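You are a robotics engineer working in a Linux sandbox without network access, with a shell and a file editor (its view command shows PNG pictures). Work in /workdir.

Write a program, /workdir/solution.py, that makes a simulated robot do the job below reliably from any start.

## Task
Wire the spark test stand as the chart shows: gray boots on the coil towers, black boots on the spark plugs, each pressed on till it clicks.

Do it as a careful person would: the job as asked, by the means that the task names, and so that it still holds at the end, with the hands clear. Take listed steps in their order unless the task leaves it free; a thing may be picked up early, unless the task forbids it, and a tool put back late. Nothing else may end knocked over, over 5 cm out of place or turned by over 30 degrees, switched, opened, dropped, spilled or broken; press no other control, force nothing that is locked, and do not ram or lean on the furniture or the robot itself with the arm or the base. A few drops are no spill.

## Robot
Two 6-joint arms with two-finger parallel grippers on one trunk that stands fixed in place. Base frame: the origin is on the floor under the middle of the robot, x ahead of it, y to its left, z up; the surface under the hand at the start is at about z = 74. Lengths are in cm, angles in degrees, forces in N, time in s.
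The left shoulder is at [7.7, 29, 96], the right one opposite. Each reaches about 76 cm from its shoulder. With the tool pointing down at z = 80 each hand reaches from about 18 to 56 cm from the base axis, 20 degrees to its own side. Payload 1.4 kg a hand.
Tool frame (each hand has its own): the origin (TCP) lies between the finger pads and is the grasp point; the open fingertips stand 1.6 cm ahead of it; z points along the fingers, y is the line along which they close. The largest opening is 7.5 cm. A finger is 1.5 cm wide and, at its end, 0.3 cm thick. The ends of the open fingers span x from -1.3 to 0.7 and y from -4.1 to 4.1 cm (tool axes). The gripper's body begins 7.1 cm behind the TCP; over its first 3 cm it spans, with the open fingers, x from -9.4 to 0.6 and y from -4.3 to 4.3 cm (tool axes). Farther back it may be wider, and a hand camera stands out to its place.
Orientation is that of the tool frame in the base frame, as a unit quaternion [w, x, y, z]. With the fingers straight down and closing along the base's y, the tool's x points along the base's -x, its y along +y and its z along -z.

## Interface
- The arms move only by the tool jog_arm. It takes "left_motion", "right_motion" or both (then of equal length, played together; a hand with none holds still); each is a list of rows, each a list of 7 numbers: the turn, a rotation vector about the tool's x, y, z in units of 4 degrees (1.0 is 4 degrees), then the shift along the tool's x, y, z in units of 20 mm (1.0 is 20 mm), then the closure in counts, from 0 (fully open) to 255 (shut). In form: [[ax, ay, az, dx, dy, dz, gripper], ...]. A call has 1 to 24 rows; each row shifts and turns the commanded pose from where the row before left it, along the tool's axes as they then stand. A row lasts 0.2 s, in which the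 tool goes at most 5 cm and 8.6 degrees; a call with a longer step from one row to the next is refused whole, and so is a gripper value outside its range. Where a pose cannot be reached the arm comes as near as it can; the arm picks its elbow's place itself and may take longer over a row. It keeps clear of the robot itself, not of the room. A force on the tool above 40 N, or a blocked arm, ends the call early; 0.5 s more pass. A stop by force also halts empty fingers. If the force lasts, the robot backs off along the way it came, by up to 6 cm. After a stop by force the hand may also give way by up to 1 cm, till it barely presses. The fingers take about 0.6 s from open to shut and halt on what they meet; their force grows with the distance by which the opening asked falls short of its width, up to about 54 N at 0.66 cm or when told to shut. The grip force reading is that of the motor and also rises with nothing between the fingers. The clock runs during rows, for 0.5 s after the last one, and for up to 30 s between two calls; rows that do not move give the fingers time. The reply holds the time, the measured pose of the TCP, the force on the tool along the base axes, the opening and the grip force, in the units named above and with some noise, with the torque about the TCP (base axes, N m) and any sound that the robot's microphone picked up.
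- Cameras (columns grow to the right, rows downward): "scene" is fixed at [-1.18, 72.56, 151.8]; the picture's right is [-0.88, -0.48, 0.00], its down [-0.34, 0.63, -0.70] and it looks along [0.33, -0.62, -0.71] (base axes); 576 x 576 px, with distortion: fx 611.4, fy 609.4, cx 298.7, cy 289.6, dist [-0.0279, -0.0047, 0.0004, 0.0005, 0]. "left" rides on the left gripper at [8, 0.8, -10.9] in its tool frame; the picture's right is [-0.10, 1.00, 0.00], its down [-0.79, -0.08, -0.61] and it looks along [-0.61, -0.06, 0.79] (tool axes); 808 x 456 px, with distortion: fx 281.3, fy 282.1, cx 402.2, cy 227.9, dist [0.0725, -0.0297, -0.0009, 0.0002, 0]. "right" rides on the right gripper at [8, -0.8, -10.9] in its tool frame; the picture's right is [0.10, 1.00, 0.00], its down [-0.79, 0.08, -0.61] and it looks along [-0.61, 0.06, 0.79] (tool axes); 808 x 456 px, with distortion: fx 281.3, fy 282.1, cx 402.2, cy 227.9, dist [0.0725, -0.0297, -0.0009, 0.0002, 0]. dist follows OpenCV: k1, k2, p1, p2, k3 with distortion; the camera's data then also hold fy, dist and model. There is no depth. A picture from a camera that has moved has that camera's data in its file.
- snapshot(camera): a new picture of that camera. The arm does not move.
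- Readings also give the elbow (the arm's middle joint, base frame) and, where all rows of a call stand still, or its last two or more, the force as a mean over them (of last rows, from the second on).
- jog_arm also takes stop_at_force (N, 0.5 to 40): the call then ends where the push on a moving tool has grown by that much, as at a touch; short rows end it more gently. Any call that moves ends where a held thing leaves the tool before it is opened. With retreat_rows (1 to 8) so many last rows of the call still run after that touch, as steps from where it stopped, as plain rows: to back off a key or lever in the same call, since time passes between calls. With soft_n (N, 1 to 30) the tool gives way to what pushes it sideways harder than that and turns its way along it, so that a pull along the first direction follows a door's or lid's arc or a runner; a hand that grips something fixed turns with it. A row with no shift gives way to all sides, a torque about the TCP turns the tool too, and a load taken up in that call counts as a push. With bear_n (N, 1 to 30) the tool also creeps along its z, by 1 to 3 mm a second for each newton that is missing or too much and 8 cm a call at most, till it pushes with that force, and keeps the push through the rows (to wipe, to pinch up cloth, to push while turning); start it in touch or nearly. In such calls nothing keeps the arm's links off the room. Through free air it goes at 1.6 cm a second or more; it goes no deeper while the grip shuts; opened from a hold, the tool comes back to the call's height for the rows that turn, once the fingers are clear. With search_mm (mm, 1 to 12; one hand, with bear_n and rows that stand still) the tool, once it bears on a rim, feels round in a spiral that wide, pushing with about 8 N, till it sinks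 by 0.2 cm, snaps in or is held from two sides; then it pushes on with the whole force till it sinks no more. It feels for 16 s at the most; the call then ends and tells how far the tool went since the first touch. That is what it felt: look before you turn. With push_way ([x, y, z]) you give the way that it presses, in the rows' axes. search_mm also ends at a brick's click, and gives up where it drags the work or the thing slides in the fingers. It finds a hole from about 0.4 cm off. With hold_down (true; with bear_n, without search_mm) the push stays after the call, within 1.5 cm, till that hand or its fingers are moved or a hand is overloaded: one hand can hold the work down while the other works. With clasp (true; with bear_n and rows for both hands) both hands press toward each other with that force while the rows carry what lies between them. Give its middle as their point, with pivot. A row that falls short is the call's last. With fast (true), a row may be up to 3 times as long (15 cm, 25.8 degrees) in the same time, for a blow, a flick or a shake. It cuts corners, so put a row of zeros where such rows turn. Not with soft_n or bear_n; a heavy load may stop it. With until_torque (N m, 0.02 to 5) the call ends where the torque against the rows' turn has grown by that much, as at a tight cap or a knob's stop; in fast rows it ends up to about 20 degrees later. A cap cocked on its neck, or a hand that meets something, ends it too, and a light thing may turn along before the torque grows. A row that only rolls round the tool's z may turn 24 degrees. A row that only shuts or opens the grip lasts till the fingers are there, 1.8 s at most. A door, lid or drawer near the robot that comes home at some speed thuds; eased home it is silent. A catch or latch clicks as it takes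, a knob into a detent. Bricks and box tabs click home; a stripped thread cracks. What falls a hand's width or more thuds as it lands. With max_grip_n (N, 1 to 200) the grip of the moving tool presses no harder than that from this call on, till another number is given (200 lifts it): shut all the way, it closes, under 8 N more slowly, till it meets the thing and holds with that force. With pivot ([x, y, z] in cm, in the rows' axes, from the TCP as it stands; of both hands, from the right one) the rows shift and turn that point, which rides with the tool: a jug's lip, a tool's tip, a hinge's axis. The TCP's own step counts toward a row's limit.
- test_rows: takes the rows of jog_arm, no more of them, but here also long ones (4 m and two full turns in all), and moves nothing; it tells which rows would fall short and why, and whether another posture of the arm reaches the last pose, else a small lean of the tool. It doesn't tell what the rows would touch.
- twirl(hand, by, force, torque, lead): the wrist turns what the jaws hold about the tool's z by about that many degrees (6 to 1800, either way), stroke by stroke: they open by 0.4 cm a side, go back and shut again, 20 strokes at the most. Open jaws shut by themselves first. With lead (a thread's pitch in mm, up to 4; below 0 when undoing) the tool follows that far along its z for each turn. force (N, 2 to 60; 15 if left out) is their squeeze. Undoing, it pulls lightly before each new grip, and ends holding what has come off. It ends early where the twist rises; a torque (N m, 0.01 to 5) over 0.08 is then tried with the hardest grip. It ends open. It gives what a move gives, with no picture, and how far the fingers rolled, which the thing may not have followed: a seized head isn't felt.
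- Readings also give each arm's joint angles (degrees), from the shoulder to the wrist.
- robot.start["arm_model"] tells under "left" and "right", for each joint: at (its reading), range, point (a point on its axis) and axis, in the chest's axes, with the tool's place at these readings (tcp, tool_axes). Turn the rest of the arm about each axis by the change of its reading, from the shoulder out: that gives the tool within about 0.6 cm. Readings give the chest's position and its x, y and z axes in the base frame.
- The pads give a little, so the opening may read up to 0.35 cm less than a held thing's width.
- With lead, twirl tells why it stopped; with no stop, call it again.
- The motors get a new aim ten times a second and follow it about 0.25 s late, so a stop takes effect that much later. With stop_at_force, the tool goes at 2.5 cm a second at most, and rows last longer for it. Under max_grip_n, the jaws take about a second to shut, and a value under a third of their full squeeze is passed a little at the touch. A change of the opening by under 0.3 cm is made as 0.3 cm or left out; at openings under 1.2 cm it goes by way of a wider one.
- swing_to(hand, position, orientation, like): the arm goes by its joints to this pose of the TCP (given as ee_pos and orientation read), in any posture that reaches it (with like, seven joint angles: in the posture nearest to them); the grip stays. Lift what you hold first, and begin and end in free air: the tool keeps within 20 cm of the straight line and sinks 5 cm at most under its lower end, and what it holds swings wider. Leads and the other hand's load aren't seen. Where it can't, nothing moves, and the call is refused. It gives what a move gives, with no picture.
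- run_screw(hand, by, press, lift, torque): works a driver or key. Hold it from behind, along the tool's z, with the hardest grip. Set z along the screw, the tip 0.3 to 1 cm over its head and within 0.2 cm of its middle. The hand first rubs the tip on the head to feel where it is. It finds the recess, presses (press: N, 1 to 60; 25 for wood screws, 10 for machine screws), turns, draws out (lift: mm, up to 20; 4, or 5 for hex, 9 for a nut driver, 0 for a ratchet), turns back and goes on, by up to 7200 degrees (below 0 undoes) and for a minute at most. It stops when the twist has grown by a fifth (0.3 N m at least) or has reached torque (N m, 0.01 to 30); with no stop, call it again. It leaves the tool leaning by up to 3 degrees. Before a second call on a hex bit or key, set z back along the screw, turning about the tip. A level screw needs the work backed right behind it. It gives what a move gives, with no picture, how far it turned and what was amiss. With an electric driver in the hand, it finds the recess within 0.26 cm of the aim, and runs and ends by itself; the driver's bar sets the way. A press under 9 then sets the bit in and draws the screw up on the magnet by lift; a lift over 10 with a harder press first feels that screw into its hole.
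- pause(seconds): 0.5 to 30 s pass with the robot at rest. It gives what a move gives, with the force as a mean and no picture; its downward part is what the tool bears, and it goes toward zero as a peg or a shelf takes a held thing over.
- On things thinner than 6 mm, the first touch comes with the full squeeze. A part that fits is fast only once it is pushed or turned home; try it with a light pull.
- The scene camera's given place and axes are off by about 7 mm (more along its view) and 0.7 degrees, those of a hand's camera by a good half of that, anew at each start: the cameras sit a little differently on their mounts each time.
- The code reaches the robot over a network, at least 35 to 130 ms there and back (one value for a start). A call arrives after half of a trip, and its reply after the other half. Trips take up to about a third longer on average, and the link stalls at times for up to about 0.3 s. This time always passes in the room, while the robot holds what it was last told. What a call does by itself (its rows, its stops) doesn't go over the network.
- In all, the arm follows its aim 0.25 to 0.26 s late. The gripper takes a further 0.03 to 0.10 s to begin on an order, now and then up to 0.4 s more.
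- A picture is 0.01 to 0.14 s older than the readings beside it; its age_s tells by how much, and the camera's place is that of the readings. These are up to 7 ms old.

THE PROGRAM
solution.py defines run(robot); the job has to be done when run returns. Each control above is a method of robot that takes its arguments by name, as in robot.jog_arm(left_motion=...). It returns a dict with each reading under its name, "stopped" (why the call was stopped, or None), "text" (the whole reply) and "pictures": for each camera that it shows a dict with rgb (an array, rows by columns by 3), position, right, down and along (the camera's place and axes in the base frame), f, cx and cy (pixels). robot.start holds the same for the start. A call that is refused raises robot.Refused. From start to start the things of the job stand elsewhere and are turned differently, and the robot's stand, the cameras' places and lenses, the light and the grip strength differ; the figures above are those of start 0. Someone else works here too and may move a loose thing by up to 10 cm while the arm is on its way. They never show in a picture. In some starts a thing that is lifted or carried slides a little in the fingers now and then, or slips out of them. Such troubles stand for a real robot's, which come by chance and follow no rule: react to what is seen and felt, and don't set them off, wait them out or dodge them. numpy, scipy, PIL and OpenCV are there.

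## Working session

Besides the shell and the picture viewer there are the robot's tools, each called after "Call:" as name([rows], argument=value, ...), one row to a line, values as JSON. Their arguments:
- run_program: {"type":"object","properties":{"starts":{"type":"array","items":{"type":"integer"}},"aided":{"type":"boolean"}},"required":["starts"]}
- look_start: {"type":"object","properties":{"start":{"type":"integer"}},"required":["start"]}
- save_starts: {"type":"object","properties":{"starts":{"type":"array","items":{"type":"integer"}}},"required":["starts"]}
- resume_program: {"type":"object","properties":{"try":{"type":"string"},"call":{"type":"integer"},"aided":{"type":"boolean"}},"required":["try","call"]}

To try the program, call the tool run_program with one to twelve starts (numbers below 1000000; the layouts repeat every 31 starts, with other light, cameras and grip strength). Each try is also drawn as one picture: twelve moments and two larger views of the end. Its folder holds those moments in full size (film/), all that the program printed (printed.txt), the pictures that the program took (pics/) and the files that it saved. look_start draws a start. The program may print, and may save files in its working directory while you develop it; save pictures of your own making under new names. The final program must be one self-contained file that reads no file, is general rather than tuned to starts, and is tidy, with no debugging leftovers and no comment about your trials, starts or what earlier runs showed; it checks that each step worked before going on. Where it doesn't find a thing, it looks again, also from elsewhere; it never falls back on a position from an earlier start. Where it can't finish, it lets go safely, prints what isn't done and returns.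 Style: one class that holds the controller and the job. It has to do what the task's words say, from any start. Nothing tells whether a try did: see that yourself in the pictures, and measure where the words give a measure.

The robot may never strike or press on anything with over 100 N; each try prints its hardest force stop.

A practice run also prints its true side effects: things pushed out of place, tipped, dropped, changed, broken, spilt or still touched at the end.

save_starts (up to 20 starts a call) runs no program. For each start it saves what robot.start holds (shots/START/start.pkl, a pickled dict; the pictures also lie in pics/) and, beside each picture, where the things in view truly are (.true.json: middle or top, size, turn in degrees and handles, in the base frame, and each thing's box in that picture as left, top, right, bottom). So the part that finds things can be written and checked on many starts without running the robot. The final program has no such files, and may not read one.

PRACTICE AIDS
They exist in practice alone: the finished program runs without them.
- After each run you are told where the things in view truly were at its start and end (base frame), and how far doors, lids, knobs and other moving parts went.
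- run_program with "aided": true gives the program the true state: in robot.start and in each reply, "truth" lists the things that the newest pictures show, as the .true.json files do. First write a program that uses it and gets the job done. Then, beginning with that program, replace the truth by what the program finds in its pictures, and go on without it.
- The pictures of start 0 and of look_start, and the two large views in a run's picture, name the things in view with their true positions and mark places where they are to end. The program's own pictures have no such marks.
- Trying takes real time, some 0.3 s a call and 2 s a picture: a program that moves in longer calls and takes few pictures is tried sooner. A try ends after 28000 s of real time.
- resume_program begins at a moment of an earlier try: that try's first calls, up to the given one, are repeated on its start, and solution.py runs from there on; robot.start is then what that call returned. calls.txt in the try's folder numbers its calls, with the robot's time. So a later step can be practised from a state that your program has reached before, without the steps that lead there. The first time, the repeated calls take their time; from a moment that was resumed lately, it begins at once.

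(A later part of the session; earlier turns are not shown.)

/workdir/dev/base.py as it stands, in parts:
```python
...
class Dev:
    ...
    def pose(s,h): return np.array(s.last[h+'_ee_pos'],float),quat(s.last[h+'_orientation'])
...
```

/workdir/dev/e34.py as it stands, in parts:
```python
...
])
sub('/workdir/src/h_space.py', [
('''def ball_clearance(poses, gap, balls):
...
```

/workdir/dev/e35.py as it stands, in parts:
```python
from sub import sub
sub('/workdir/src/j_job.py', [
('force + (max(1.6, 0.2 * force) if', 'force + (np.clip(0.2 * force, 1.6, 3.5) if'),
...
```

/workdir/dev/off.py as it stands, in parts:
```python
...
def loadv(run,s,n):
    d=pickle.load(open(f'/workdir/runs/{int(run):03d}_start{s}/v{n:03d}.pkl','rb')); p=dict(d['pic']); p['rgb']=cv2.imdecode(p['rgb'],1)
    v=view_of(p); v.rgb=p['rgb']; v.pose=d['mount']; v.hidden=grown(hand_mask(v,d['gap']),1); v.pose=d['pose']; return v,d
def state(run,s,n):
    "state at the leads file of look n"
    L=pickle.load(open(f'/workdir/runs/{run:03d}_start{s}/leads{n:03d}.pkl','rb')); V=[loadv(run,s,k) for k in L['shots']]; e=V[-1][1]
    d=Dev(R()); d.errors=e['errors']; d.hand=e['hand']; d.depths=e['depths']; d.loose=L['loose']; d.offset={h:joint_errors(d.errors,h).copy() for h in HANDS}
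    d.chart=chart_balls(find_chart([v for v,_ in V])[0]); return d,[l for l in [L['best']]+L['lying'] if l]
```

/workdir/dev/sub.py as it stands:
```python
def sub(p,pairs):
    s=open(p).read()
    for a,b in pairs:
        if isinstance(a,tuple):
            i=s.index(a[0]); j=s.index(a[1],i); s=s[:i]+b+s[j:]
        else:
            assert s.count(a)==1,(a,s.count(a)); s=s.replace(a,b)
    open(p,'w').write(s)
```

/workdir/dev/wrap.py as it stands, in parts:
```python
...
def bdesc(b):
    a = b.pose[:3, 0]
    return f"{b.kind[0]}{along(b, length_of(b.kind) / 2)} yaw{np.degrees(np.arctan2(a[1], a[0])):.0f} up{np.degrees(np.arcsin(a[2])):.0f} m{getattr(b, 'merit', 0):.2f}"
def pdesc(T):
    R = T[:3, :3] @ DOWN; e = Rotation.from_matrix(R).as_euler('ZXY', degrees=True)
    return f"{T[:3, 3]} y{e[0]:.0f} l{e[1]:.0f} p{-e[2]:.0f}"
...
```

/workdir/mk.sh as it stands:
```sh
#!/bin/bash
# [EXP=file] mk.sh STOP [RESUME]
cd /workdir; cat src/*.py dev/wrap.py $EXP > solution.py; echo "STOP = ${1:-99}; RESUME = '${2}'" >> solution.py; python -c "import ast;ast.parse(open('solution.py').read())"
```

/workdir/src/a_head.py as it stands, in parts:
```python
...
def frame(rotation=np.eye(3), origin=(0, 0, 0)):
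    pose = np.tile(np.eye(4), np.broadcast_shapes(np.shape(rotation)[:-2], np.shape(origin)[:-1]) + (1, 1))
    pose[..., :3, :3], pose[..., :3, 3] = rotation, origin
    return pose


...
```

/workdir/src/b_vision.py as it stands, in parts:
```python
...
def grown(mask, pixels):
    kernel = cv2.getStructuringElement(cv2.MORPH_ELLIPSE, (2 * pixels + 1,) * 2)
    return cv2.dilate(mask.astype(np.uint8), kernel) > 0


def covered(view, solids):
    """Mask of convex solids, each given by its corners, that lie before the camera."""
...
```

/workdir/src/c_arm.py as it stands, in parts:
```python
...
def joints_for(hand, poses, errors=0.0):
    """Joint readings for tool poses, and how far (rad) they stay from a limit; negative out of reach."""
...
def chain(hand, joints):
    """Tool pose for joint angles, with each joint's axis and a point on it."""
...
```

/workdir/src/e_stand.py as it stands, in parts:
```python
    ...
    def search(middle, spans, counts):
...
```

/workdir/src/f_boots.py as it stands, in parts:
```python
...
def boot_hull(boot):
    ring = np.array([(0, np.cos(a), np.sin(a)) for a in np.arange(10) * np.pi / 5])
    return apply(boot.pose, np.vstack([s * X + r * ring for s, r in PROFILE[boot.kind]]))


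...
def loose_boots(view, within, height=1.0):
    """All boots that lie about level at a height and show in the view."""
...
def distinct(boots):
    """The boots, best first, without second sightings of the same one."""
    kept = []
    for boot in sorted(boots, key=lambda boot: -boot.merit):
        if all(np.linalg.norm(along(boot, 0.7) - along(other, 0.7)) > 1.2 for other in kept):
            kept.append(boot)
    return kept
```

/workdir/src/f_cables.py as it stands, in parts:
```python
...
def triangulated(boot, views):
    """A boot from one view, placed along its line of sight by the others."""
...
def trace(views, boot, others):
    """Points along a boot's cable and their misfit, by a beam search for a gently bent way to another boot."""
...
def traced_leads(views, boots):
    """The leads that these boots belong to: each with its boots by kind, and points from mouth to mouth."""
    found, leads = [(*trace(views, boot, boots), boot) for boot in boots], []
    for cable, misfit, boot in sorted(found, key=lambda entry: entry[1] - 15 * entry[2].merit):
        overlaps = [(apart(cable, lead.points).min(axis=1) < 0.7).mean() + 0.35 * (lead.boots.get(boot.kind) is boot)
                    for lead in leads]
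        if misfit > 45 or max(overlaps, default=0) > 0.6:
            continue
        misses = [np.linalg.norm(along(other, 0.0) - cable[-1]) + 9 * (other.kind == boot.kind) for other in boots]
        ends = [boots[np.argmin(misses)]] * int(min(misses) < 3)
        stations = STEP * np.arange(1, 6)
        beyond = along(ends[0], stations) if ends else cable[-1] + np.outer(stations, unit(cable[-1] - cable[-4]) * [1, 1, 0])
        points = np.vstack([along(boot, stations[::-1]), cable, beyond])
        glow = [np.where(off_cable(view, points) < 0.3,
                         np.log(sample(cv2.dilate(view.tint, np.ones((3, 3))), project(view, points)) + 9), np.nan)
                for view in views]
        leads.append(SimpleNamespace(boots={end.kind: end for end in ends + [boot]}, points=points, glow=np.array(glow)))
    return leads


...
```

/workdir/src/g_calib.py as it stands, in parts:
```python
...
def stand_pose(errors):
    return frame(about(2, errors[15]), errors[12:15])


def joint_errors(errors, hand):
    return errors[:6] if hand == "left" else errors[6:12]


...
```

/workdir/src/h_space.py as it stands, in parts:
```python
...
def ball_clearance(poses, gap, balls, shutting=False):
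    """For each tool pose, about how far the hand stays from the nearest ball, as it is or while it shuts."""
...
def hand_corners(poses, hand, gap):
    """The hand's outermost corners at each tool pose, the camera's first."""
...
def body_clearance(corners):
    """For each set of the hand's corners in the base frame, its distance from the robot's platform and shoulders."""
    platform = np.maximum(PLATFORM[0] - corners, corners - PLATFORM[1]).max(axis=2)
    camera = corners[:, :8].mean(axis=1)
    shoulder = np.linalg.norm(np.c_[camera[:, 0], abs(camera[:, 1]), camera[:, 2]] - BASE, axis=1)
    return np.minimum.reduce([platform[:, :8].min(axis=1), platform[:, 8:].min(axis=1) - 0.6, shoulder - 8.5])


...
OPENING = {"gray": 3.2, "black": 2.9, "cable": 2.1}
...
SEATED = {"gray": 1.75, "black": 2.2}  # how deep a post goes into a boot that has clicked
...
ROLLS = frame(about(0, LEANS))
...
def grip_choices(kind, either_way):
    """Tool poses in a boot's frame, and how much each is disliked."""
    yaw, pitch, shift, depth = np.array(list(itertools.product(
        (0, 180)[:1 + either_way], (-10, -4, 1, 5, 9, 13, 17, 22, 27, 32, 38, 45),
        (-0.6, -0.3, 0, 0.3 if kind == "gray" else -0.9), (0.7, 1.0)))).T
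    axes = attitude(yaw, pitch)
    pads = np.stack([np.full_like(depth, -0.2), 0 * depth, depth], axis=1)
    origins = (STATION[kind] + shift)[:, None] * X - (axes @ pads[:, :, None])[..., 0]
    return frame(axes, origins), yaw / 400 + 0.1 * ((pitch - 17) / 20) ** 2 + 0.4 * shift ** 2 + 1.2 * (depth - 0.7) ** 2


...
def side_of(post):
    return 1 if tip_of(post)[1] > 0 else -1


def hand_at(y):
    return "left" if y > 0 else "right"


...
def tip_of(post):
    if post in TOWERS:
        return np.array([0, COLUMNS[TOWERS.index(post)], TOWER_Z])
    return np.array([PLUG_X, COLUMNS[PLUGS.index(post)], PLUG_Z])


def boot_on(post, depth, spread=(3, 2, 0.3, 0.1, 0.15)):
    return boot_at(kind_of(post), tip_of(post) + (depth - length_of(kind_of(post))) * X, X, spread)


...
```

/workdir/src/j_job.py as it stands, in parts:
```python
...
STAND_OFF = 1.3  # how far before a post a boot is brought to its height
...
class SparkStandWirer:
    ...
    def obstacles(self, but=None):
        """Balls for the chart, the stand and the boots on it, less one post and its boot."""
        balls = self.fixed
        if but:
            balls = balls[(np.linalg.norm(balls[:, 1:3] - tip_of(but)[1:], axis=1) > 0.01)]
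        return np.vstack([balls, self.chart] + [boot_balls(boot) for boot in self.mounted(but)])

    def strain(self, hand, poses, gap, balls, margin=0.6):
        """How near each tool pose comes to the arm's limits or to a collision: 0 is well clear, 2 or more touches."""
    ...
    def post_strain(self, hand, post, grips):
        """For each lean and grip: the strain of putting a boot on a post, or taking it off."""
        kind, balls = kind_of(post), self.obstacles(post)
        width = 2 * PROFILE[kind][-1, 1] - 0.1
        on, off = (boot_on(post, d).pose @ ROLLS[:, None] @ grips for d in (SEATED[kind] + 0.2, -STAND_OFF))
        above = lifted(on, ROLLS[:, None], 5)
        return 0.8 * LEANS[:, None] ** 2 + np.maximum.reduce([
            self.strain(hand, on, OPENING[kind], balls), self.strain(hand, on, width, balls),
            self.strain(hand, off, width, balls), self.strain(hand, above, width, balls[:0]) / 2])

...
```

View /workdir/dev/z.png

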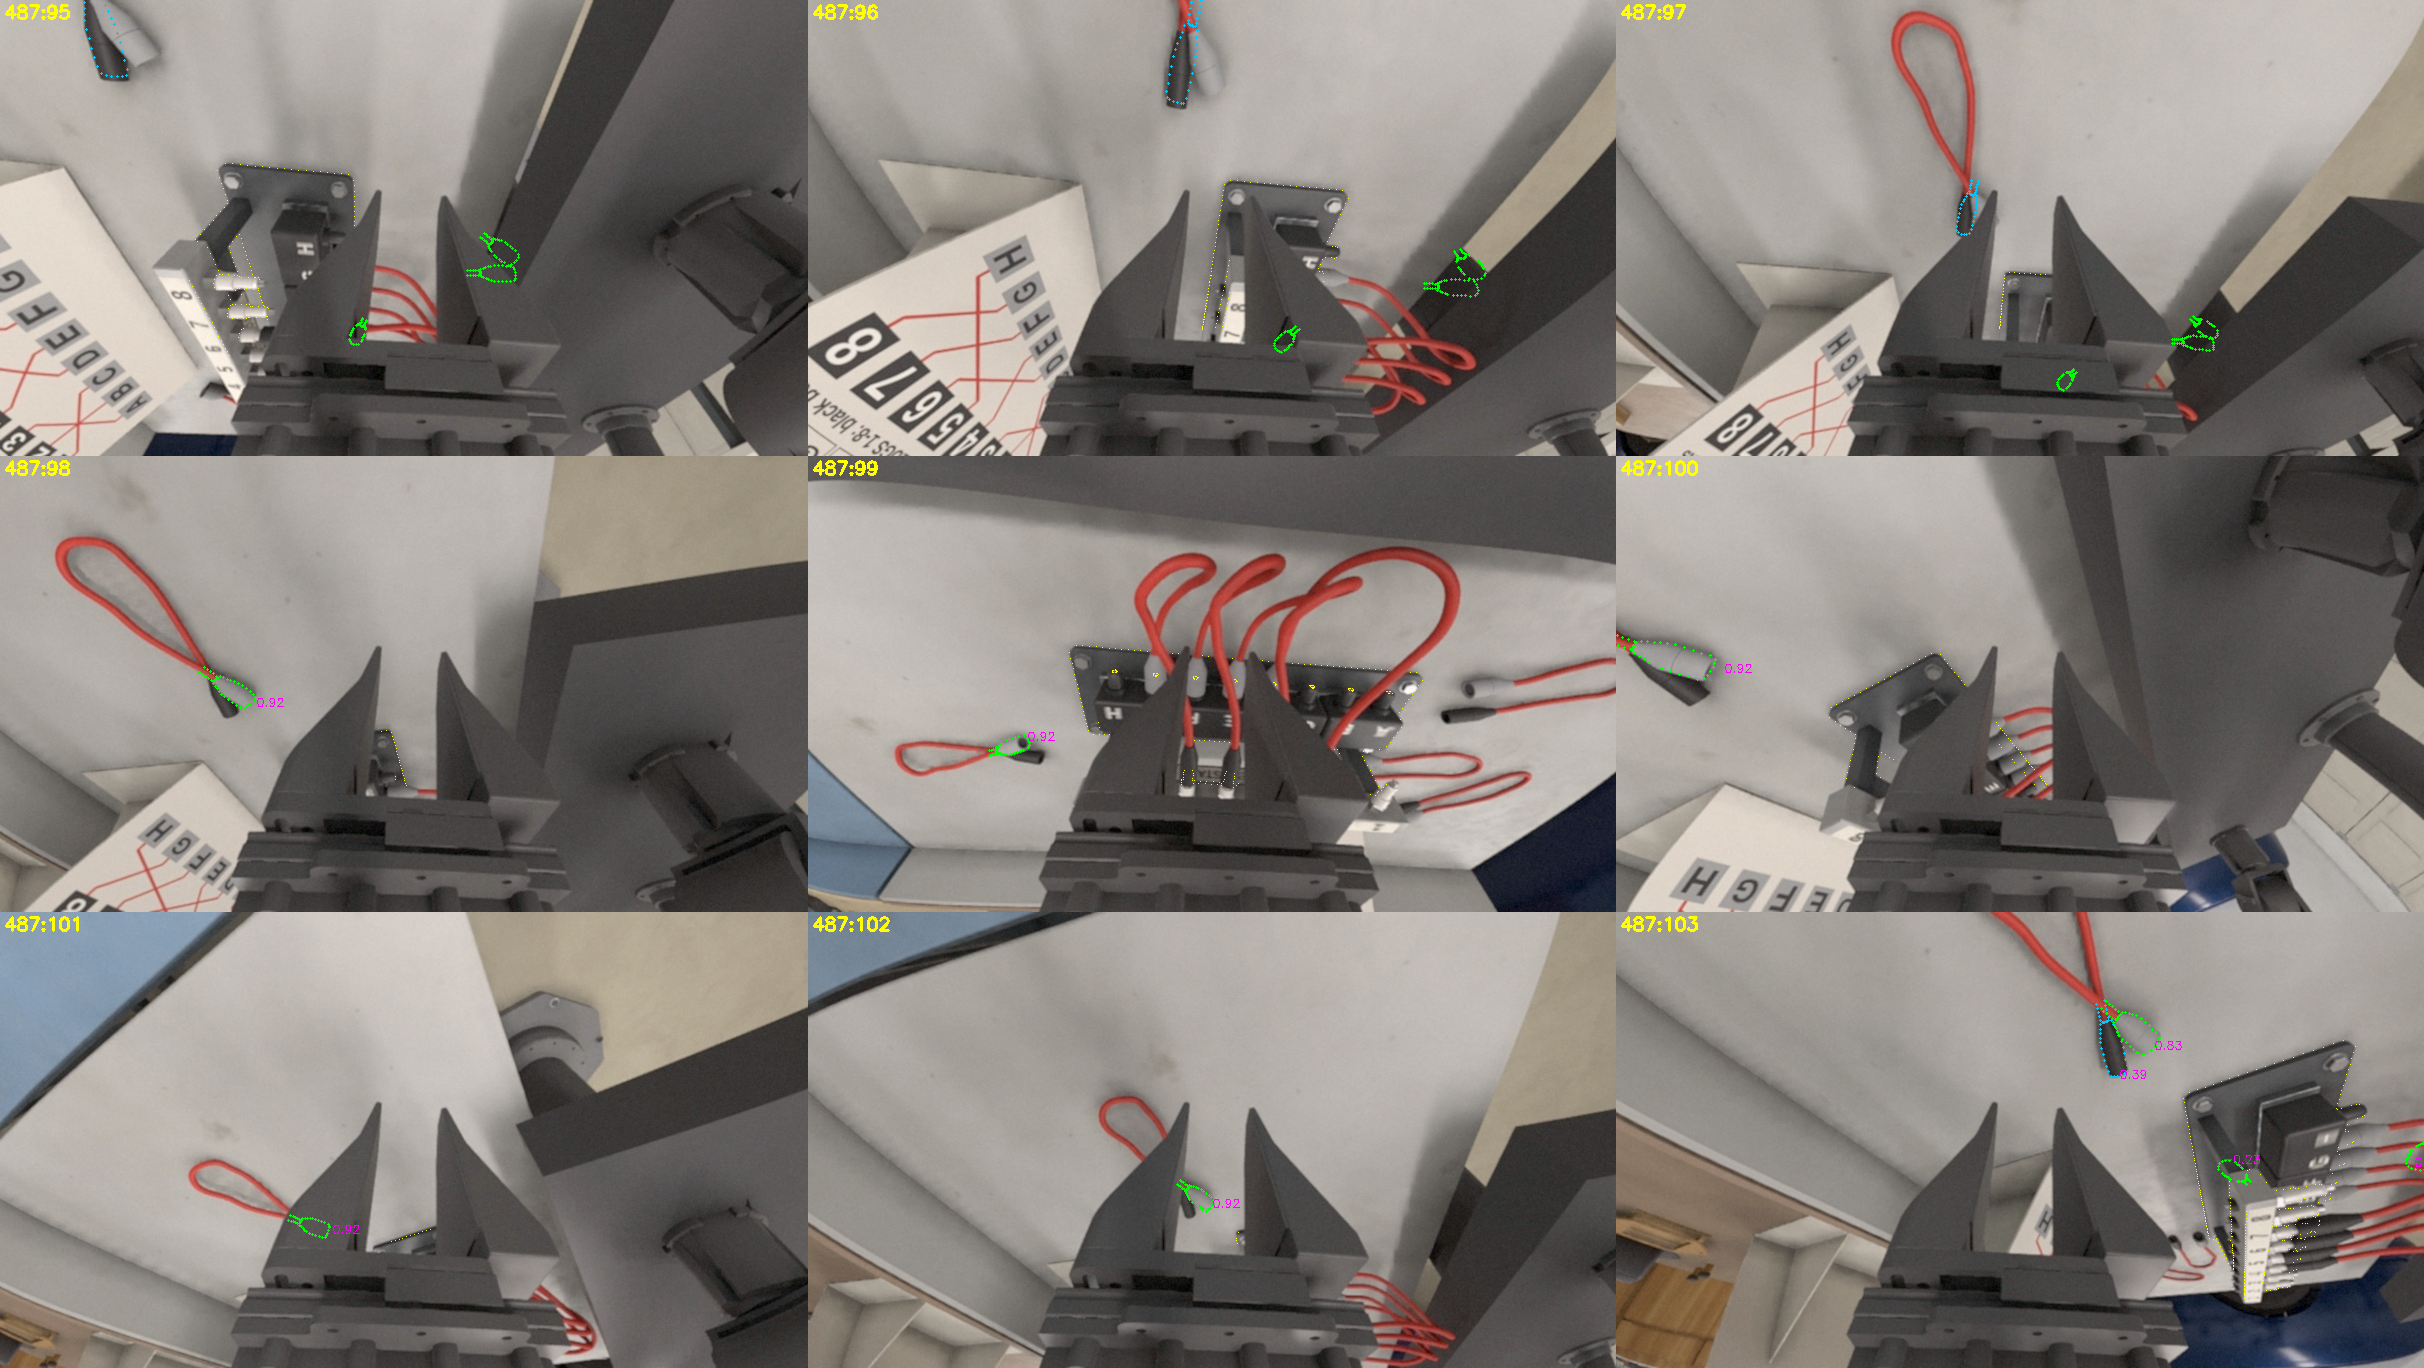

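```bash
cd /workdir; cat > dev/t64.py <<'E'
exec(open('/workdir/dev/off.py').read())
for shots in ([95,96,97,98],[99,100,101,102,103]):
    V=[loadv(34,487,k) for k in shots]; views=[v for v,_ in V]
    dep=V[-1][1]['depths']
    for v in views: v.hidden|=grown(covered(v,[boot_hull(boot_on(p,d)) for p,d in dep.items()]),4)
    boots=[b for v in views for b in loose_boots(v,42,1.0)]
    print([bdesc(b) for b in boots])
    L=distinct([triangulated(b,views) for b in distinct(boots)])
    print([bdesc(b) for b in L])
    B=[b for b in L if b.merit>.55]
    for b in B:
        c,m=trace(views,b,B); print(bdesc(b),m); print(c[::4].T)
E
python dev/t64.py; cat src/f_boots.py | sed -n 1,259p
```

```text
['g[ 16.03 -29.78   1.02] yaw117 up0 m0.83', 'g[ 16.02 -30.06   1.04] yaw119 up1 m0.92', 'g[ 16.73 -30.06   0.84] yaw96 up-4 m0.71']
['g[ 16.   -30.03   0.88] yaw119 up2 m0.93']
g[ 16.   -30.03   0.88] yaw119 up2 m0.93 48.9015739357391
[[ 16.88  18.5   20.17  21.28  22.68  21.65  18.72  17.4   17.26  17.36  17.73]
 [-31.81 -34.56 -37.29 -40.28 -43.14 -45.87 -45.77 -43.01 -39.82 -36.63 -33.45]
 [  0.93   0.84   0.75   0.7    0.75   0.77   0.35   0.17   0.03  -0.04  -0.01]]
['g[-10.69   2.91   0.98] yaw88 up-0 m0.68', 'g[-11.86  -3.8    0.93] yaw146 up-2 m0.61', 'b[ 17.41 -29.28   1.18] yaw85 up5 m0.60', 'b[ 17.91 -29.18   1.02] yaw87 up3 m0.89']
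['g[-10.69   2.91   0.98] yaw88 up-0 m0.68', 'g[-11.86  -3.8    0.93] yaw146 up-2 m0.61', 'b[ 17.91 -29.18   1.02] yaw87 up3 m0.37']
g[-10.69   2.91   0.98] yaw88 up-0 m0.68 59.098111640344975
[[-10.78 -10.22  -7.79  -4.81  -1.74   0.17  -1.94  -4.66  -7.25  -9.12 -11.25]
 [  0.73  -2.37  -4.39  -5.35  -5.96  -7.8   -9.14  -9.82 -10.21 -10.02  -9.12]
 [  1.26   1.2    0.96   0.45  -0.21   1.02   2.59   4.12   5.93   8.5   10.72]]
g[-11.86  -3.8    0.93] yaw146 up-2 m0.61 77.74876506902264
[[-10.27  -8.13  -6.23  -3.5   -0.38   1.89   2.28   2.09   0.16  -2.29  -4.68]
 [ -4.94  -7.15  -9.1  -10.24 -10.67  -8.61  -6.14  -6.52  -6.28  -6.26  -6.15]
 [  1.25   1.72   3.36   4.5    4.74   4.93   5.97   9.1   11.58  13.64  15.76]]


# ------------------------------------------------------------------- boots
# A boot's frame has its origin where the cable enters it, and x toward its mouth.

CABLE = 0.315
PADS = np.array([-0.2, 0, 0.7])  # where the fingers hold a boot, in the tool's frame
PROFILE = {"gray": np.array([(0, 0.41), (1.62, 1.01), (4.2, 1.01)]),
           "black": np.array([(0, 0.41), (1.98, 0.855), (5.17, 0.855)])}
END_PROBES = np.array([  # along the boot, toward the eye, aside; weight: red is due if it is positive, else none is
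    (-0.2, 0.35, 0, 3), (-0.7, 0.35, 0, 2), (-1.3, 0.3, 0, 1.5), (-1.9, 0.3, 0, 0.6),
    (0.25, 0.5, 0, -3), (0.7, 0.65, 0, -2), (1.4, 0.9, 0, -1), (2.5, 0.9, 0, -0.7), (3.5, 0.9, 0, -0.5),
    *((s, toward, side * aside, weight) for side in (1, -1) for s, toward, aside, weight in (
        (-0.25, 0.25, 0.2, 1.5), (-1.2, 0.25, 0.2, 1), (0.3, 0.35, 0.35, -2), (0.9, 0.5, 0.55, -1.5),
        (1.6, 0.5, 0.75, -0.8), (-0.3, 0, 0.6, -0.5), (-1.3, 0, 0.6, -0.4)))])

STUB = np.array([(0, -1.5, 1), (-2, -4, 1), (2, -4, 1), (0, -8, 1),  # pixels about a held cable's end; 1: red is due
                 (0, 2.5, 0), (0, 6, 0), (-5, 3, 0), (5, 3, 0), (-9, 0, 0), (9, 0, 0)])


def boot_at(kind, junction, axis, spread):
    """A boot and its uncertainty; spread is of its pitch, yaw (degrees) and place along, aside and up."""
    scale = np.r_[1e-3, np.radians(spread[:2]), spread[2:]]
    return SimpleNamespace(kind=kind, pose=frame(np.column_stack([axis, *across(axis)]), junction),
                           covariance=np.diag(scale ** 2))


def loosened(boot, degrees, cm):
    extra = np.diag(np.r_[0, np.radians([degrees] * 2), [cm] * 3] ** 2)
    return SimpleNamespace(kind=boot.kind, pose=boot.pose, covariance=boot.covariance + extra)


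def on_table(view, boot, doubt):
    """A boot moved along the line of sight till it lies on the table."""
    eye, middle = view.pose[:3, 3], along(boot, 2.5)
    shift = (middle - eye) * (PROFILE[boot.kind][-1, 1] + 0.03 - middle[2]) / (middle - eye)[2]
    return boot_at(boot.kind, boot.pose[:3, 3] + shift, boot.pose[:3, 0], (3, 3, doubt, doubt, 0.09))


def carried(pose, boot):
    """The same boot in another frame."""
    return SimpleNamespace(kind=boot.kind, pose=pose @ boot.pose, covariance=boot.covariance)


def length_of(kind):
    return PROFILE[kind][-1, 0]


def along(boot, distance):
    return boot.pose[:3, 3] + np.multiply.outer(distance, boot.pose[:3, 0])


def boot_hull(boot):
    ring = np.array([(0, np.cos(a), np.sin(a)) for a in np.arange(10) * np.pi / 5])
    return apply(boot.pose, np.vstack([s * X + r * ring for s, r in PROFILE[boot.kind]]))


def probe_pixels(view, junctions, axes, probes):
    offset = view.pose[:3, 3] - junctions
    toward = unit(offset - axes * (offset * axes).sum(1, keepdims=True))
    return project(view, junctions[:, None] + probes[:, :3] @ np.stack([axes, toward, np.cross(axes, toward)], 1))


def end_score(view, junctions, axes):
    """How well, up to 1, a red cable ends at each junction, coming along its axis."""
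    pixels = probe_pixels(view, junctions, axes, END_PROBES)
    weights = END_PROBES[:, 3]
    miss = np.abs(np.clip(2 * sample(view.redness, pixels) - 0.3, 0, 1) - (weights > 0))
    return 1 - np.where(flagged(view.hidden, pixels), 0.5 * (END_PROBES[:, 0] < 1), miss) @ np.abs(weights) / 10


def shade_of(view, boot):
    """The boot's lightness as a share of that of the table about it."""
    body = probe_pixels(view, boot.pose[None, :3, 3], boot.pose[None, :3, 0],
                        np.array([(s, 0.6, y) for s in np.arange(0.7, 3.6, 0.4) for y in (-0.3, 0.3)]))[0]
    around = project(view, along(boot, 2.0) * [1, 1, 0] + np.array(list(itertools.product(*[range(-6, 7, 2)] * 2, [0]))))
    body, around = (sample(view.light, p[~flagged(view.hidden | view.red, p)]) for p in (body, around))
    return np.median(body) / np.percentile(around, 75) if len(body) > 4 and len(around) > 4 else np.nan


def boot_edges(view, boot):
    """Outline points and tangents of the boot and its cable, a point inside for each, and which are the cable's."""
    stations, radii = np.vstack([(-1.7, CABLE), (0, CABLE), PROFILE[boot.kind]]).T
    first, last = np.array([0, 2, 3]), np.array([1, 3, 4])
    points, tangents = turned_edges(view.pose[:3, 3], along(boot, stations[first]), np.tile(boot.pose[:3, 0], (3, 1)),
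                                    stations[last] - stations[first], radii[first], radii[last], along=5, around=16)
    eye = apply(inverse(boot.pose), view.pose[:3, 3])
    taper = (radii[3] - radii[2]) / stations[3]
    near_arc, far_arc = np.array([0, 1, 2, 13, 14, 15]), np.arange(5, 11)
    shown = np.zeros(points.shape[:2], bool)
    shown[:, :10] = True
    shown[1] &= abs(radii[2] + taper * eye[0]) < 0.9 * np.hypot(eye[1], eye[2])
    shown[0, 26 + near_arc] = True
    shown[2, 26 + (near_arc if eye[0] < stations[-1] else far_arc)] = True
    cone = np.nonzero(shown)[0]
    return points[shown], tangents[shown], along(boot, (stations[first] + stations[last])[cone] / 2), cone == 0


def fit_boot(view, boot):
    """The boot refined on one picture; its merit, about 1 at best, tells how well it shows there."""
    random, prior = np.random.default_rng(0), np.diag(np.r_[np.ones(6), 0.12, 0.12, 0.6, 0.7] ** -2)
    prior[:6, :6] = np.linalg.inv(boot.covariance)  # the other unknowns: the cable's bend, and how blur swells outlines
    mean, spread = np.zeros(6), boot.covariance
    for count in (2500, 600, 400):
        steps = np.vstack([mean, random.multivariate_normal(mean, spread, count)])
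        axes = Rotation.from_rotvec(steps[:, :3]).apply(X) @ boot.pose[:3, :3].T
        merit = end_score(view, apply(boot.pose, steps[:, 3:]), axes) - 0.012 * ((steps @ prior[:6, :6]) * steps).sum(1)
        best = steps[np.argsort(-merit)[:20]]
        mean, spread = best[0], 0.5 * np.cov(best.T) + 0.02 * boot.covariance
    found = SimpleNamespace(kind=boot.kind, pose=boot.pose @ nudge(mean), eye=view.pose[:3, 3])
    beside_red = view.hidden | grown(view.red, 2)
    wide = int(np.clip(0.6 * view.focal[0] / np.linalg.norm(found.pose[:3, 3] - view.pose[:3, 3]), 5, 12))
    for reach in (wide, 4):
        points, tangents, inside, cable = boot_edges(view, found)
        pixels, normals = normals_in(view, points, tangents)
        inward = np.sign(((project(view, inside) - pixels) * normals).sum(1))
        red = edge_peaks(view.tint, pixels, normals, inward, reach, view.hidden, 0.08)
        body = edge_peaks(view.light, pixels, normals, -inward * (boot.kind == "black"), reach, beside_red, 0.012)
        places, strength = (np.where(cable[:, None], a, b) for a, b in zip(red, body))
        jacobian = motion_jacobian(view, found.pose, points, normals)
        bendable = apply(inverse(found.pose), points)[:, :1] < -0.05
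        jacobian = np.c_[jacobian, jacobian[:, 1:3] * bendable, inward * cable, inward * ~cable]
        pull, start = np.r_[step_of(inverse(found.pose) @ boot.pose), np.zeros(4)], np.zeros(10)
        if reach > 4:
            start, information, _ = settle(jacobian, places, strength * cable[:, None], (3, 3, 2), prior, pull, start)
            steps = random.multivariate_normal(start, 1.5 * np.linalg.inv(prior + information), 500)
            miss = places - (steps @ jacobian.T)[:, :, None]
            support = (np.sqrt(strength) / (1 + (miss / 1.2) ** 2)).max(axis=2).sum(axis=1)
            start = steps[(support - 0.3 * (((steps - pull) @ prior) * (steps - pull)).sum(1)).argmax()]
        step, information, weight = settle(jacobian, places, strength, (1.5, 1.2, 1, 0.8, 0.8), prior, pull, start)
        found.pose = found.pose @ nudge(step)
    found.covariance = np.linalg.inv(prior + information)[:6, :6]
    found.end = float(end_score(view, found.pose[None, :3, 3], found.pose[None, :3, 0])[0])
    share = (weight > 0.5)[~cable].sum() / max((~cable & ~flagged(beside_red, pixels)).sum(), 12)
    found.merit = 1.6 * found.end + 0.6 * min(share, 0.9) - 1.1
    return found


def rim_pixels(view, boot, station, radius, squash=1.0):
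    """Pixels of the near side of a circle about the boot's axis; the middle one faces the eye."""
    axis, angles = boot.pose[:3, 0], np.linspace(-0.8, 0.8, 9)[:, None]
    aside = unit(np.cross(axis, view.pose[:3, 3] - along(boot, station)))
    return project(view, along(boot, station) + radius * (np.cos(angles) * np.cross(aside, axis) + squash * np.sin(angles) * aside))


def end_pixels(view, boot):
    """Where the cable's end and the mouth's rim show in the picture."""
    return np.array([rim_pixels(view, boot, 0, CABLE)[4], rim_pixels(view, boot, *PROFILE[boot.kind][-1])[4]])


def find_cable_end(view, near):
    """The pixel where a cable that comes down the picture enters its boot, or None."""
    spots = near + np.array(list(itertools.product(range(-9, 10), range(-40, 31))))
    spots = spots[((sample(view.redness, spots[:, None] + STUB[:, :2]) > 0.5) == STUB[:, 2]).all(axis=1)]
    if not len(spots):
        return None
    apart_from = np.linalg.norm(spots - spots[np.linalg.norm(spots - near, axis=1).argmin()], axis=1)
    end, steps = spots[apart_from < 7].mean(axis=0), np.arange(-10, 10.1, 0.5)
    grid = end + np.stack(np.meshgrid(steps, steps), axis=-1)
    tint = sample(view.tint, grid)
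    column = np.average(steps, weights=np.maximum(tint[8:15].mean(axis=0) - 0.3 * tint.max(), 0))
    fall = -np.diff(tint[12:, np.abs(steps - column) < 1.6].mean(axis=1))
    return end + [column, np.average(steps[13:] - 0.25, weights=np.maximum(fall - 0.3 * fall.max(), 0))]


def mouth_evidence(view, boot, squash, shifts):
    """For each shift down the picture, how clearly (0 to 1) the boot's smooth body ends at its mouth there."""
    rim, way = rim_pixels(view, boot, *PROFILE[boot.kind][-1], squash), unit(np.diff(end_pixels(view, boot), axis=0))
    spots = rim[:, None, None] + (shifts[:, None] + np.array([-8, -6, -4, -2, -1, 1, 2]))[..., None] * way
    level = np.log(sample(view.light, spots) + 20)
    edge = np.abs(level[..., 5:].sum(-1) - level[..., 3:5].sum(-1)) / 2
    return np.tanh(np.maximum(edge - 1.5 * np.abs(np.diff(level[..., :4])).max(-1), 0) / 0.15).mean(axis=0)


def fit_held(view, boot, gap):
    """A boot in the fingers, corrected for how it has slipped; None if it is gone. All is in the tool's frame."""
    expected = end_pixels(view, boot)
    end = find_cable_end(view, expected[0])
    if end is None:  # another cable may cover it
        around = expected[0] + np.array(list(itertools.product(range(-16, 17, 4), range(-20, 5, 4))))
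        return boot if sample(view.redness, around).max() > 0.5 else None
    slip, lever = np.linalg.norm(end - expected[0]), along(boot, 0.0) - PADS
    spread = np.diag(np.array([0.025, 0.012, 0.08, 0.04, 0.02]) + slip * np.array([0.012, 0, 0.02, 0, 0.01])) ** 2
    droop = np.array([1, 0, -lever[2], 0, lever[0]])  # a tilt about the cable's end

    def moved(step):
        return carried(frame(origin=PADS) @ nudge(np.r_[0, step]) @ frame(origin=-PADS), boot)

    step, mouth, doubt = np.zeros(5), expected[1], 100.0
    for stage in range(4):
        now = end_pixels(view, moved(step))
        jacobian = np.stack([(end_pixels(view, moved(step + 1e-4 * e)) - now).ravel() / 1e-4 for e in np.eye(5)], axis=1)
        if stage == 2:
            shifts = np.arange(-2 * slip - 24, 2 * slip + 4, 0.25)
            evidence = mouth_evidence(view, moved(step), min((gap + 0.1) / (2 * PROFILE[boot.kind][-1, 1]), 1), shifts)
            best = (evidence - np.minimum(0.15 * (shifts / (slip + 3)) ** 2, 0.45)).argmax()
            if evidence[best] > 0.3:
                mouth, doubt = now[1] + shifts[best] * unit(now[1] - now[0]), 0.6
                spread += (0.02 * min(shifts[best] + 4, 0)) ** 2 * np.outer(droop, droop)
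        weighted = jacobian.T * np.array([0.5, 0.5, 100, doubt]) ** -2
        step = np.linalg.solve(weighted @ jacobian + np.linalg.inv(spread), weighted @ (np.r_[end, mouth] - now.ravel() + jacobian @ step))
    return moved(step)


def shade_fits(view, boot, slack=0.0):
    shade = shade_of(view, boot)
    return shade < 0.55 + slack if boot.kind == "black" else shade > 0.5 - slack


def behind_cable(view, boot):
    """Whether some cable comes between the camera and the boot."""
    return flagged(view.red, project(view, along(boot, np.linspace(0.5, 3.5, 7)))).mean() > 0.3


def post_is_bare(view, boot):
    """Whether a post, dark for a gray boot and light for a black one, shows where this boot should cover it."""
    probes = np.array([(length_of(boot.kind) - s, 0.45, y) for s in (0.4, 0.6, 0.8) for y in (-0.15, 0, 0.15)])
    pixels = probe_pixels(view, boot.pose[None, :3, 3], boot.pose[None, :3, 0], probes)[0]
    shades = sample(view.light, pixels[~flagged(view.hidden | view.red, pixels)]) / np.percentile(view.light, 85)
    return len(shades) > 3 and (np.median(shades) > 0.45) == (boot.kind == "black")


def is_propped(boot):
    return along(boot, 2.0)[2] > PROFILE[boot.kind][-1, 1] + 0.45 or abs(boot.pose[2, 0]) > 0.2


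def loose_boots(view, within, height=1.0):
    """All boots that lie about level at a height and show in the view."""
    spots = at_height(view, np.argwhere(view.red & ~view.hidden)[:, ::-1], height)
    spots = spots[np.linalg.norm(spots - view.pose[:3, 3], axis=1) < within]
    spots = np.unique(np.rint(spots * 4), axis=0) / 4
    if not len(spots):
        return []
    headings = about(2, np.radians(np.arange(0, 360, 12)))[:, :, 0]
    scores = np.array([end_score(view, spots, np.tile(axis, (len(spots), 1))) for axis in headings])
    score, heading = scores.max(axis=0), headings[scores.argmax(axis=0)]
    boots = []
    while score.max() > 0.55:
        k = score.argmax()
        score[np.linalg.norm(spots - spots[k], axis=1) < 1.0] = 0
        boots += [fit_boot(view, boot_at(kind, spots[k] - (1.0 - PROFILE[kind][-1, 1]) * Z, heading[k],
                                         (5, 10, 0.4, 0.4, 0.2))) for kind in PROFILE]
    return distinct([boot for boot in boots if boot.merit > 0.6 and shade_fits(view, boot)])


def look_alike(view, boot):
    """The one loose boot in the view that lies much like this one, some way off; or None."""
    alike = [other for other in loose_boots(view, 30) if other.kind == boot.kind and other.merit > 0.8
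             and other.pose[:3, 0] @ boot.pose[:3, 0] > 0.95 and np.linalg.norm(along(other, 0.0) - along(boot, 0.0)) < 3.5]
    return alike[0] if len(alike) == 1 else None


def distinct(boots):
    """The boots, best first, without second sightings of the same one."""
    kept = []
    for boot in sorted(boots, key=lambda boot: -boot.merit):
        if all(np.linalg.norm(along(boot, 0.7) - along(other, 0.7)) > 1.2 for other in kept):
            kept.append(boot)
    return kept
```

```bash
cd /workdir; cp -r src old/src_v34b; python - <<'E'
import sys; sys.path.insert(0,'dev')
from sub import sub
sub('src/j_job.py',[
("""        on, off = (boot_on(post, d).pose @ ROLLS[:, None] @ grips for d in (SEATED[kind] + 0.2, -STAND_OFF))
""","""        on, home, off = (boot_on(post, depth).pose @ ROLLS[:, None] @ grips
                         for depth in (SEATED[kind] + 0.2, SEATED[kind] + 0.5, -0.7))
"""),
("self.strain(hand, on, OPENING[kind], balls), self.strain(hand, on, width, balls),","self.strain(hand, on, OPENING[kind], balls), self.strain(hand, home, width, balls),"),
])
sub('src/h_space.py',[("""(-0.6, -0.3, 0, 0.3 if kind == "gray" else -0.9)""","(-0.9, -0.6, -0.3, 0)")])
sub('src/f_cables.py',[("if misfit > 45 or","if misfit > 45 + 80 * max(boot.merit - 0.7, 0) or")])
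E
./mk.sh 99
cat > dev/t65.py <<'E'
exec(open('/workdir/dev/off.py').read())
import glob,re
W=lambda *a:None
for run,s in [(34,493),(34,487),(33,459),(33,456),(34,465),(34,466)]:
    log=open(f'/workdir/runs/{run:03d}_start{s}/log.txt').read().split('\n')
    post=None; seen=set()
    for l in log:
        m=re.match(r'== op \d+ (\w)->(\w)',l)
        if m: post=m.group(2)
        m=re.search(r'# LEAD look (\d+)',l)
        if m and post not in seen:
            seen.add(post)
            d,L=state(run,s,int(m.group(1))); hand=d.hand=hand_at(side_of(post))
            grips,dis=grip_choices('gray',False); c=d.post_strain(hand,post,grips)+dis
            r,g=np.unravel_index(c.argmin(),c.shape); G=grips[g]
            fixed=d.fixed[np.linalg.norm(d.fixed[:,1:3]-tip_of(post)[1:],axis=1)>.01]
            def body(T):
                based=stand_pose(d.errors)@T; q,room=joints_for(hand,based,joint_errors(d.errors,hand)); read=chain(hand,q)[0]
                return min(body_clearance(hand_corners(frame(A[:3,:3],read[:3,3])[None],hand,1.9))[0] for A in (based,read))
            P=lambda dep:boot_on(post,dep).pose@ROLLS[r]@G
            print(s,post,f"x{d.errors[12]:.1f} cost {c.min():.2f} {pdesc(ROLLS[r]@G)} housing {ball_clearance(P(1.75)[None],1.92,fixed)[0]:.2f} open {ball_clearance(P(1.75)[None],3.2,d.obstacles(post))[0]:.2f} body {body(P(-.7)):.2f} {body(P(-1.3)):.2f}")
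E
python dev/t65.py
```

```text
493 D x30.2 cost 0.45 [1.45 0.   0.96] y-0 l0 p9 housing 0.98 open 0.98 body 1.14 1.14
493 E x30.3 cost 0.25 [1.62 0.   0.9 ] y-0 l0 p17 housing 1.13 open 1.05 body 0.41 -0.03
493 F x30.3 cost 0.26 [1.62 0.   0.9 ] y-0 l0 p17 housing 1.13 open 1.05 body 0.37 -0.13
493 G x30.3 cost 0.29 [1.68 0.   0.93] y-0 l0 p13 housing 0.94 open 0.94 body 0.88 0.68
493 H x30.3 cost 0.27 [1.62 0.11 0.89] y-0 l-7 p17 housing 1.01 open 0.94 body 0.27 -0.24
493 C x30.4 cost 1.08 [1.98 0.11 0.92] y-0 l-7 p13 housing 0.57 open 0.53 body 0.41 0.03
493 B x30.3 cost 2.33 [1.98 0.11 0.92] y-0 l-7 p13 housing 0.57 open 0.49 body 0.29 0.01
487 D x30.7 cost 0.29 [1.68 0.   0.93] y-0 l0 p13 housing 0.94 open 0.94 body 1.06 0.56
487 E x30.8 cost 0.45 [1.45 0.   0.96] y-0 l0 p9 housing 0.98 open 0.98 body 1.60 1.60
487 F x30.8 cost 0.45 [1.45 0.   0.96] y-0 l0 p9 housing 0.98 open 0.98 body 1.51 1.52
487 G x30.9 cost 0.45 [1.45 0.   0.96] y-0 l0 p9 housing 0.98 open 0.98 body 1.39 1.40
487 H x30.9 cost 0.36 [1.68 0.   0.93] y-0 l0 p13 housing 0.94 open 0.94 body 0.53 0.53
487 C x30.8 cost 0.38 [1.7  0.07 0.61] y-0 l-7 p17 housing 0.83 open 0.55 body 0.64 0.14
487 B x30.8 cost 0.47 [1.38 0.11 0.92] y-0 l-7 p13 housing 1.03 open 0.55 body 0.85 0.49
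487 A x30.9 cost 0.40 [1.68 0.11 0.92] y-0 l-7 p13 housing 0.87 open 0.59 body 1.06 0.47
459 D x30.9 cost 0.31 [1.68 0.   0.93] y-0 l0 p13 housing 0.94 open 0.94 body 0.71 0.71
459 E x31.0 cost 0.29 [1.68 0.   0.93] y-0 l0 p13 housing 0.94 open 0.94 body 0.83 0.55
459 F x31.1 cost 0.29 [1.68 0.   0.93] y-0 l0 p13 housing 0.94 open 0.94 body 0.72 0.61
459 G x31.1 cost 0.29 [1.68 0.   0.93] y-0 l0 p13 housing 0.94 open 0.94 body 0.76 0.61
459 H x31.1 cost 0.29 [1.68 0.   0.93] y-0 l0 p13 housing 0.94 open 0.94 body 0.78 0.60
459 C x31.1 cost 0.48 [1.68 0.11 0.92] y-0 l-7 p13 housing 0.82 open 0.59 body 0.63 0.40
459 B x31.1 cost 0.48 [1.68 0.11 0.92] y-0 l-7 p13 housing 0.82 open 0.52 body 0.55 0.37
459 A x31.1 cost 0.40 [1.68 0.11 0.92] y-0 l-7 p13 housing 0.87 open 0.59 body 0.59 0.41
456 D x30.7 cost 0.29 [1.68 0.   0.93] y-0 l0 p13 housing 0.94 open 0.94 body 0.97 0.52
456 E x30.8 cost 0.45 [1.45 0.   0.96] y-0 l0 p9 housing 0.98 open 0.98 body 1.60 1.60
456 F x30.8 cost 0.45 [1.45 0.   0.96] y-0 l0 p9 housing 0.98 open 0.98 body 1.49 1.50
456 G x30.8 cost 0.45 [1.45 0.   0.96] y-0 l0 p9 housing 0.98 open 0.98 body 1.38 1.38
456 H x30.8 cost 0.45 [1.45 0.   0.96] y-0 l0 p9 housing 0.98 open 0.98 body 1.26 1.26
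456 C x30.8 cost 0.38 [1.7  0.07 0.61] y-0 l-7 p17 housing 0.83 open 0.55 body 0.65 0.14
456 B x30.8 cost 0.47 [1.38 0.11 0.92] y-0 l-7 p13 housing 1.03 open 0.56 body 0.78 0.48
465 D x35.8 cost 0.06 [1.9  0.   0.53] y-0 l0 p27 housing 1.07 open 1.07 body 2.03 1.44
465 E x36.0 cost 0.06 [1.9  0.   0.53] y-0 l0 p27 housing 1.07 open 0.96 body 0.77 0.15
465 F x35.9 cost 0.06 [1.9  0.   0.53] y-0 l0 p27 housing 1.07 open 0.96 body 0.75 0.12
465 G x35.9 cost 0.06 [1.9  0.   0.53] y-0 l0 p27 housing 1.07 open 0.95 body 0.76 0.13
465 H x35.9 cost 0.06 [1.9  0.   0.53] y-0 l0 p27 housing 1.07 open 0.95 body 0.85 0.23
465 C x36.0 cost 0.09 [1.9  0.06 0.53] y-0 l-7 p27 housing 1.00 open 0.67 body 2.30 1.71
465 B x36.1 cost 0.10 [1.9  0.06 0.53] y-0 l-7 p27 housing 1.01 open 0.57 body 2.25 1.66
465 A x36.1 cost 0.08 [1.9  0.06 0.53] y-0 l-7 p27 housing 1.03 open 0.68 body 2.12 1.52
466 D x41.3 cost 0.06 [1.9  0.   0.53] y-0 l0 p27 housing 1.07 open 1.07 body 7.18 6.58
466 E x41.4 cost 0.06 [1.9  0.   0.53] y-0 l0 p27 housing 1.07 open 0.96 body 7.15 6.56
466 F x41.5 cost 0.06 [1.9  0.   0.53] y-0 l0 p27 housing 1.07 open 0.96 body 7.11 6.51
466 G x41.5 cost 0.06 [1.9  0.   0.53] y-0 l0 p27 housing 1.07 open 0.96 body 7.08 6.48
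466 H x41.5 cost 0.06 [1.9  0.   0.53] y-0 l0 p27 housing 1.07 open 0.95 body 7.05 6.45
466 C x41.5 cost 0.09 [1.9  0.06 0.53] y-0 l-7 p27 housing 1.00 open 0.69 body 7.12 6.52
466 B x41.5 cost 0.09 [1.9  0.06 0.53] y-0 l-7 p27 housing 1.01 open 0.58 body 7.13 6.53
466 A x41.4 cost 0.08 [1.9  0.06 0.53] y-0 l-7 p27 housing 1.03 open 0.70 body 7.10 6.50
```

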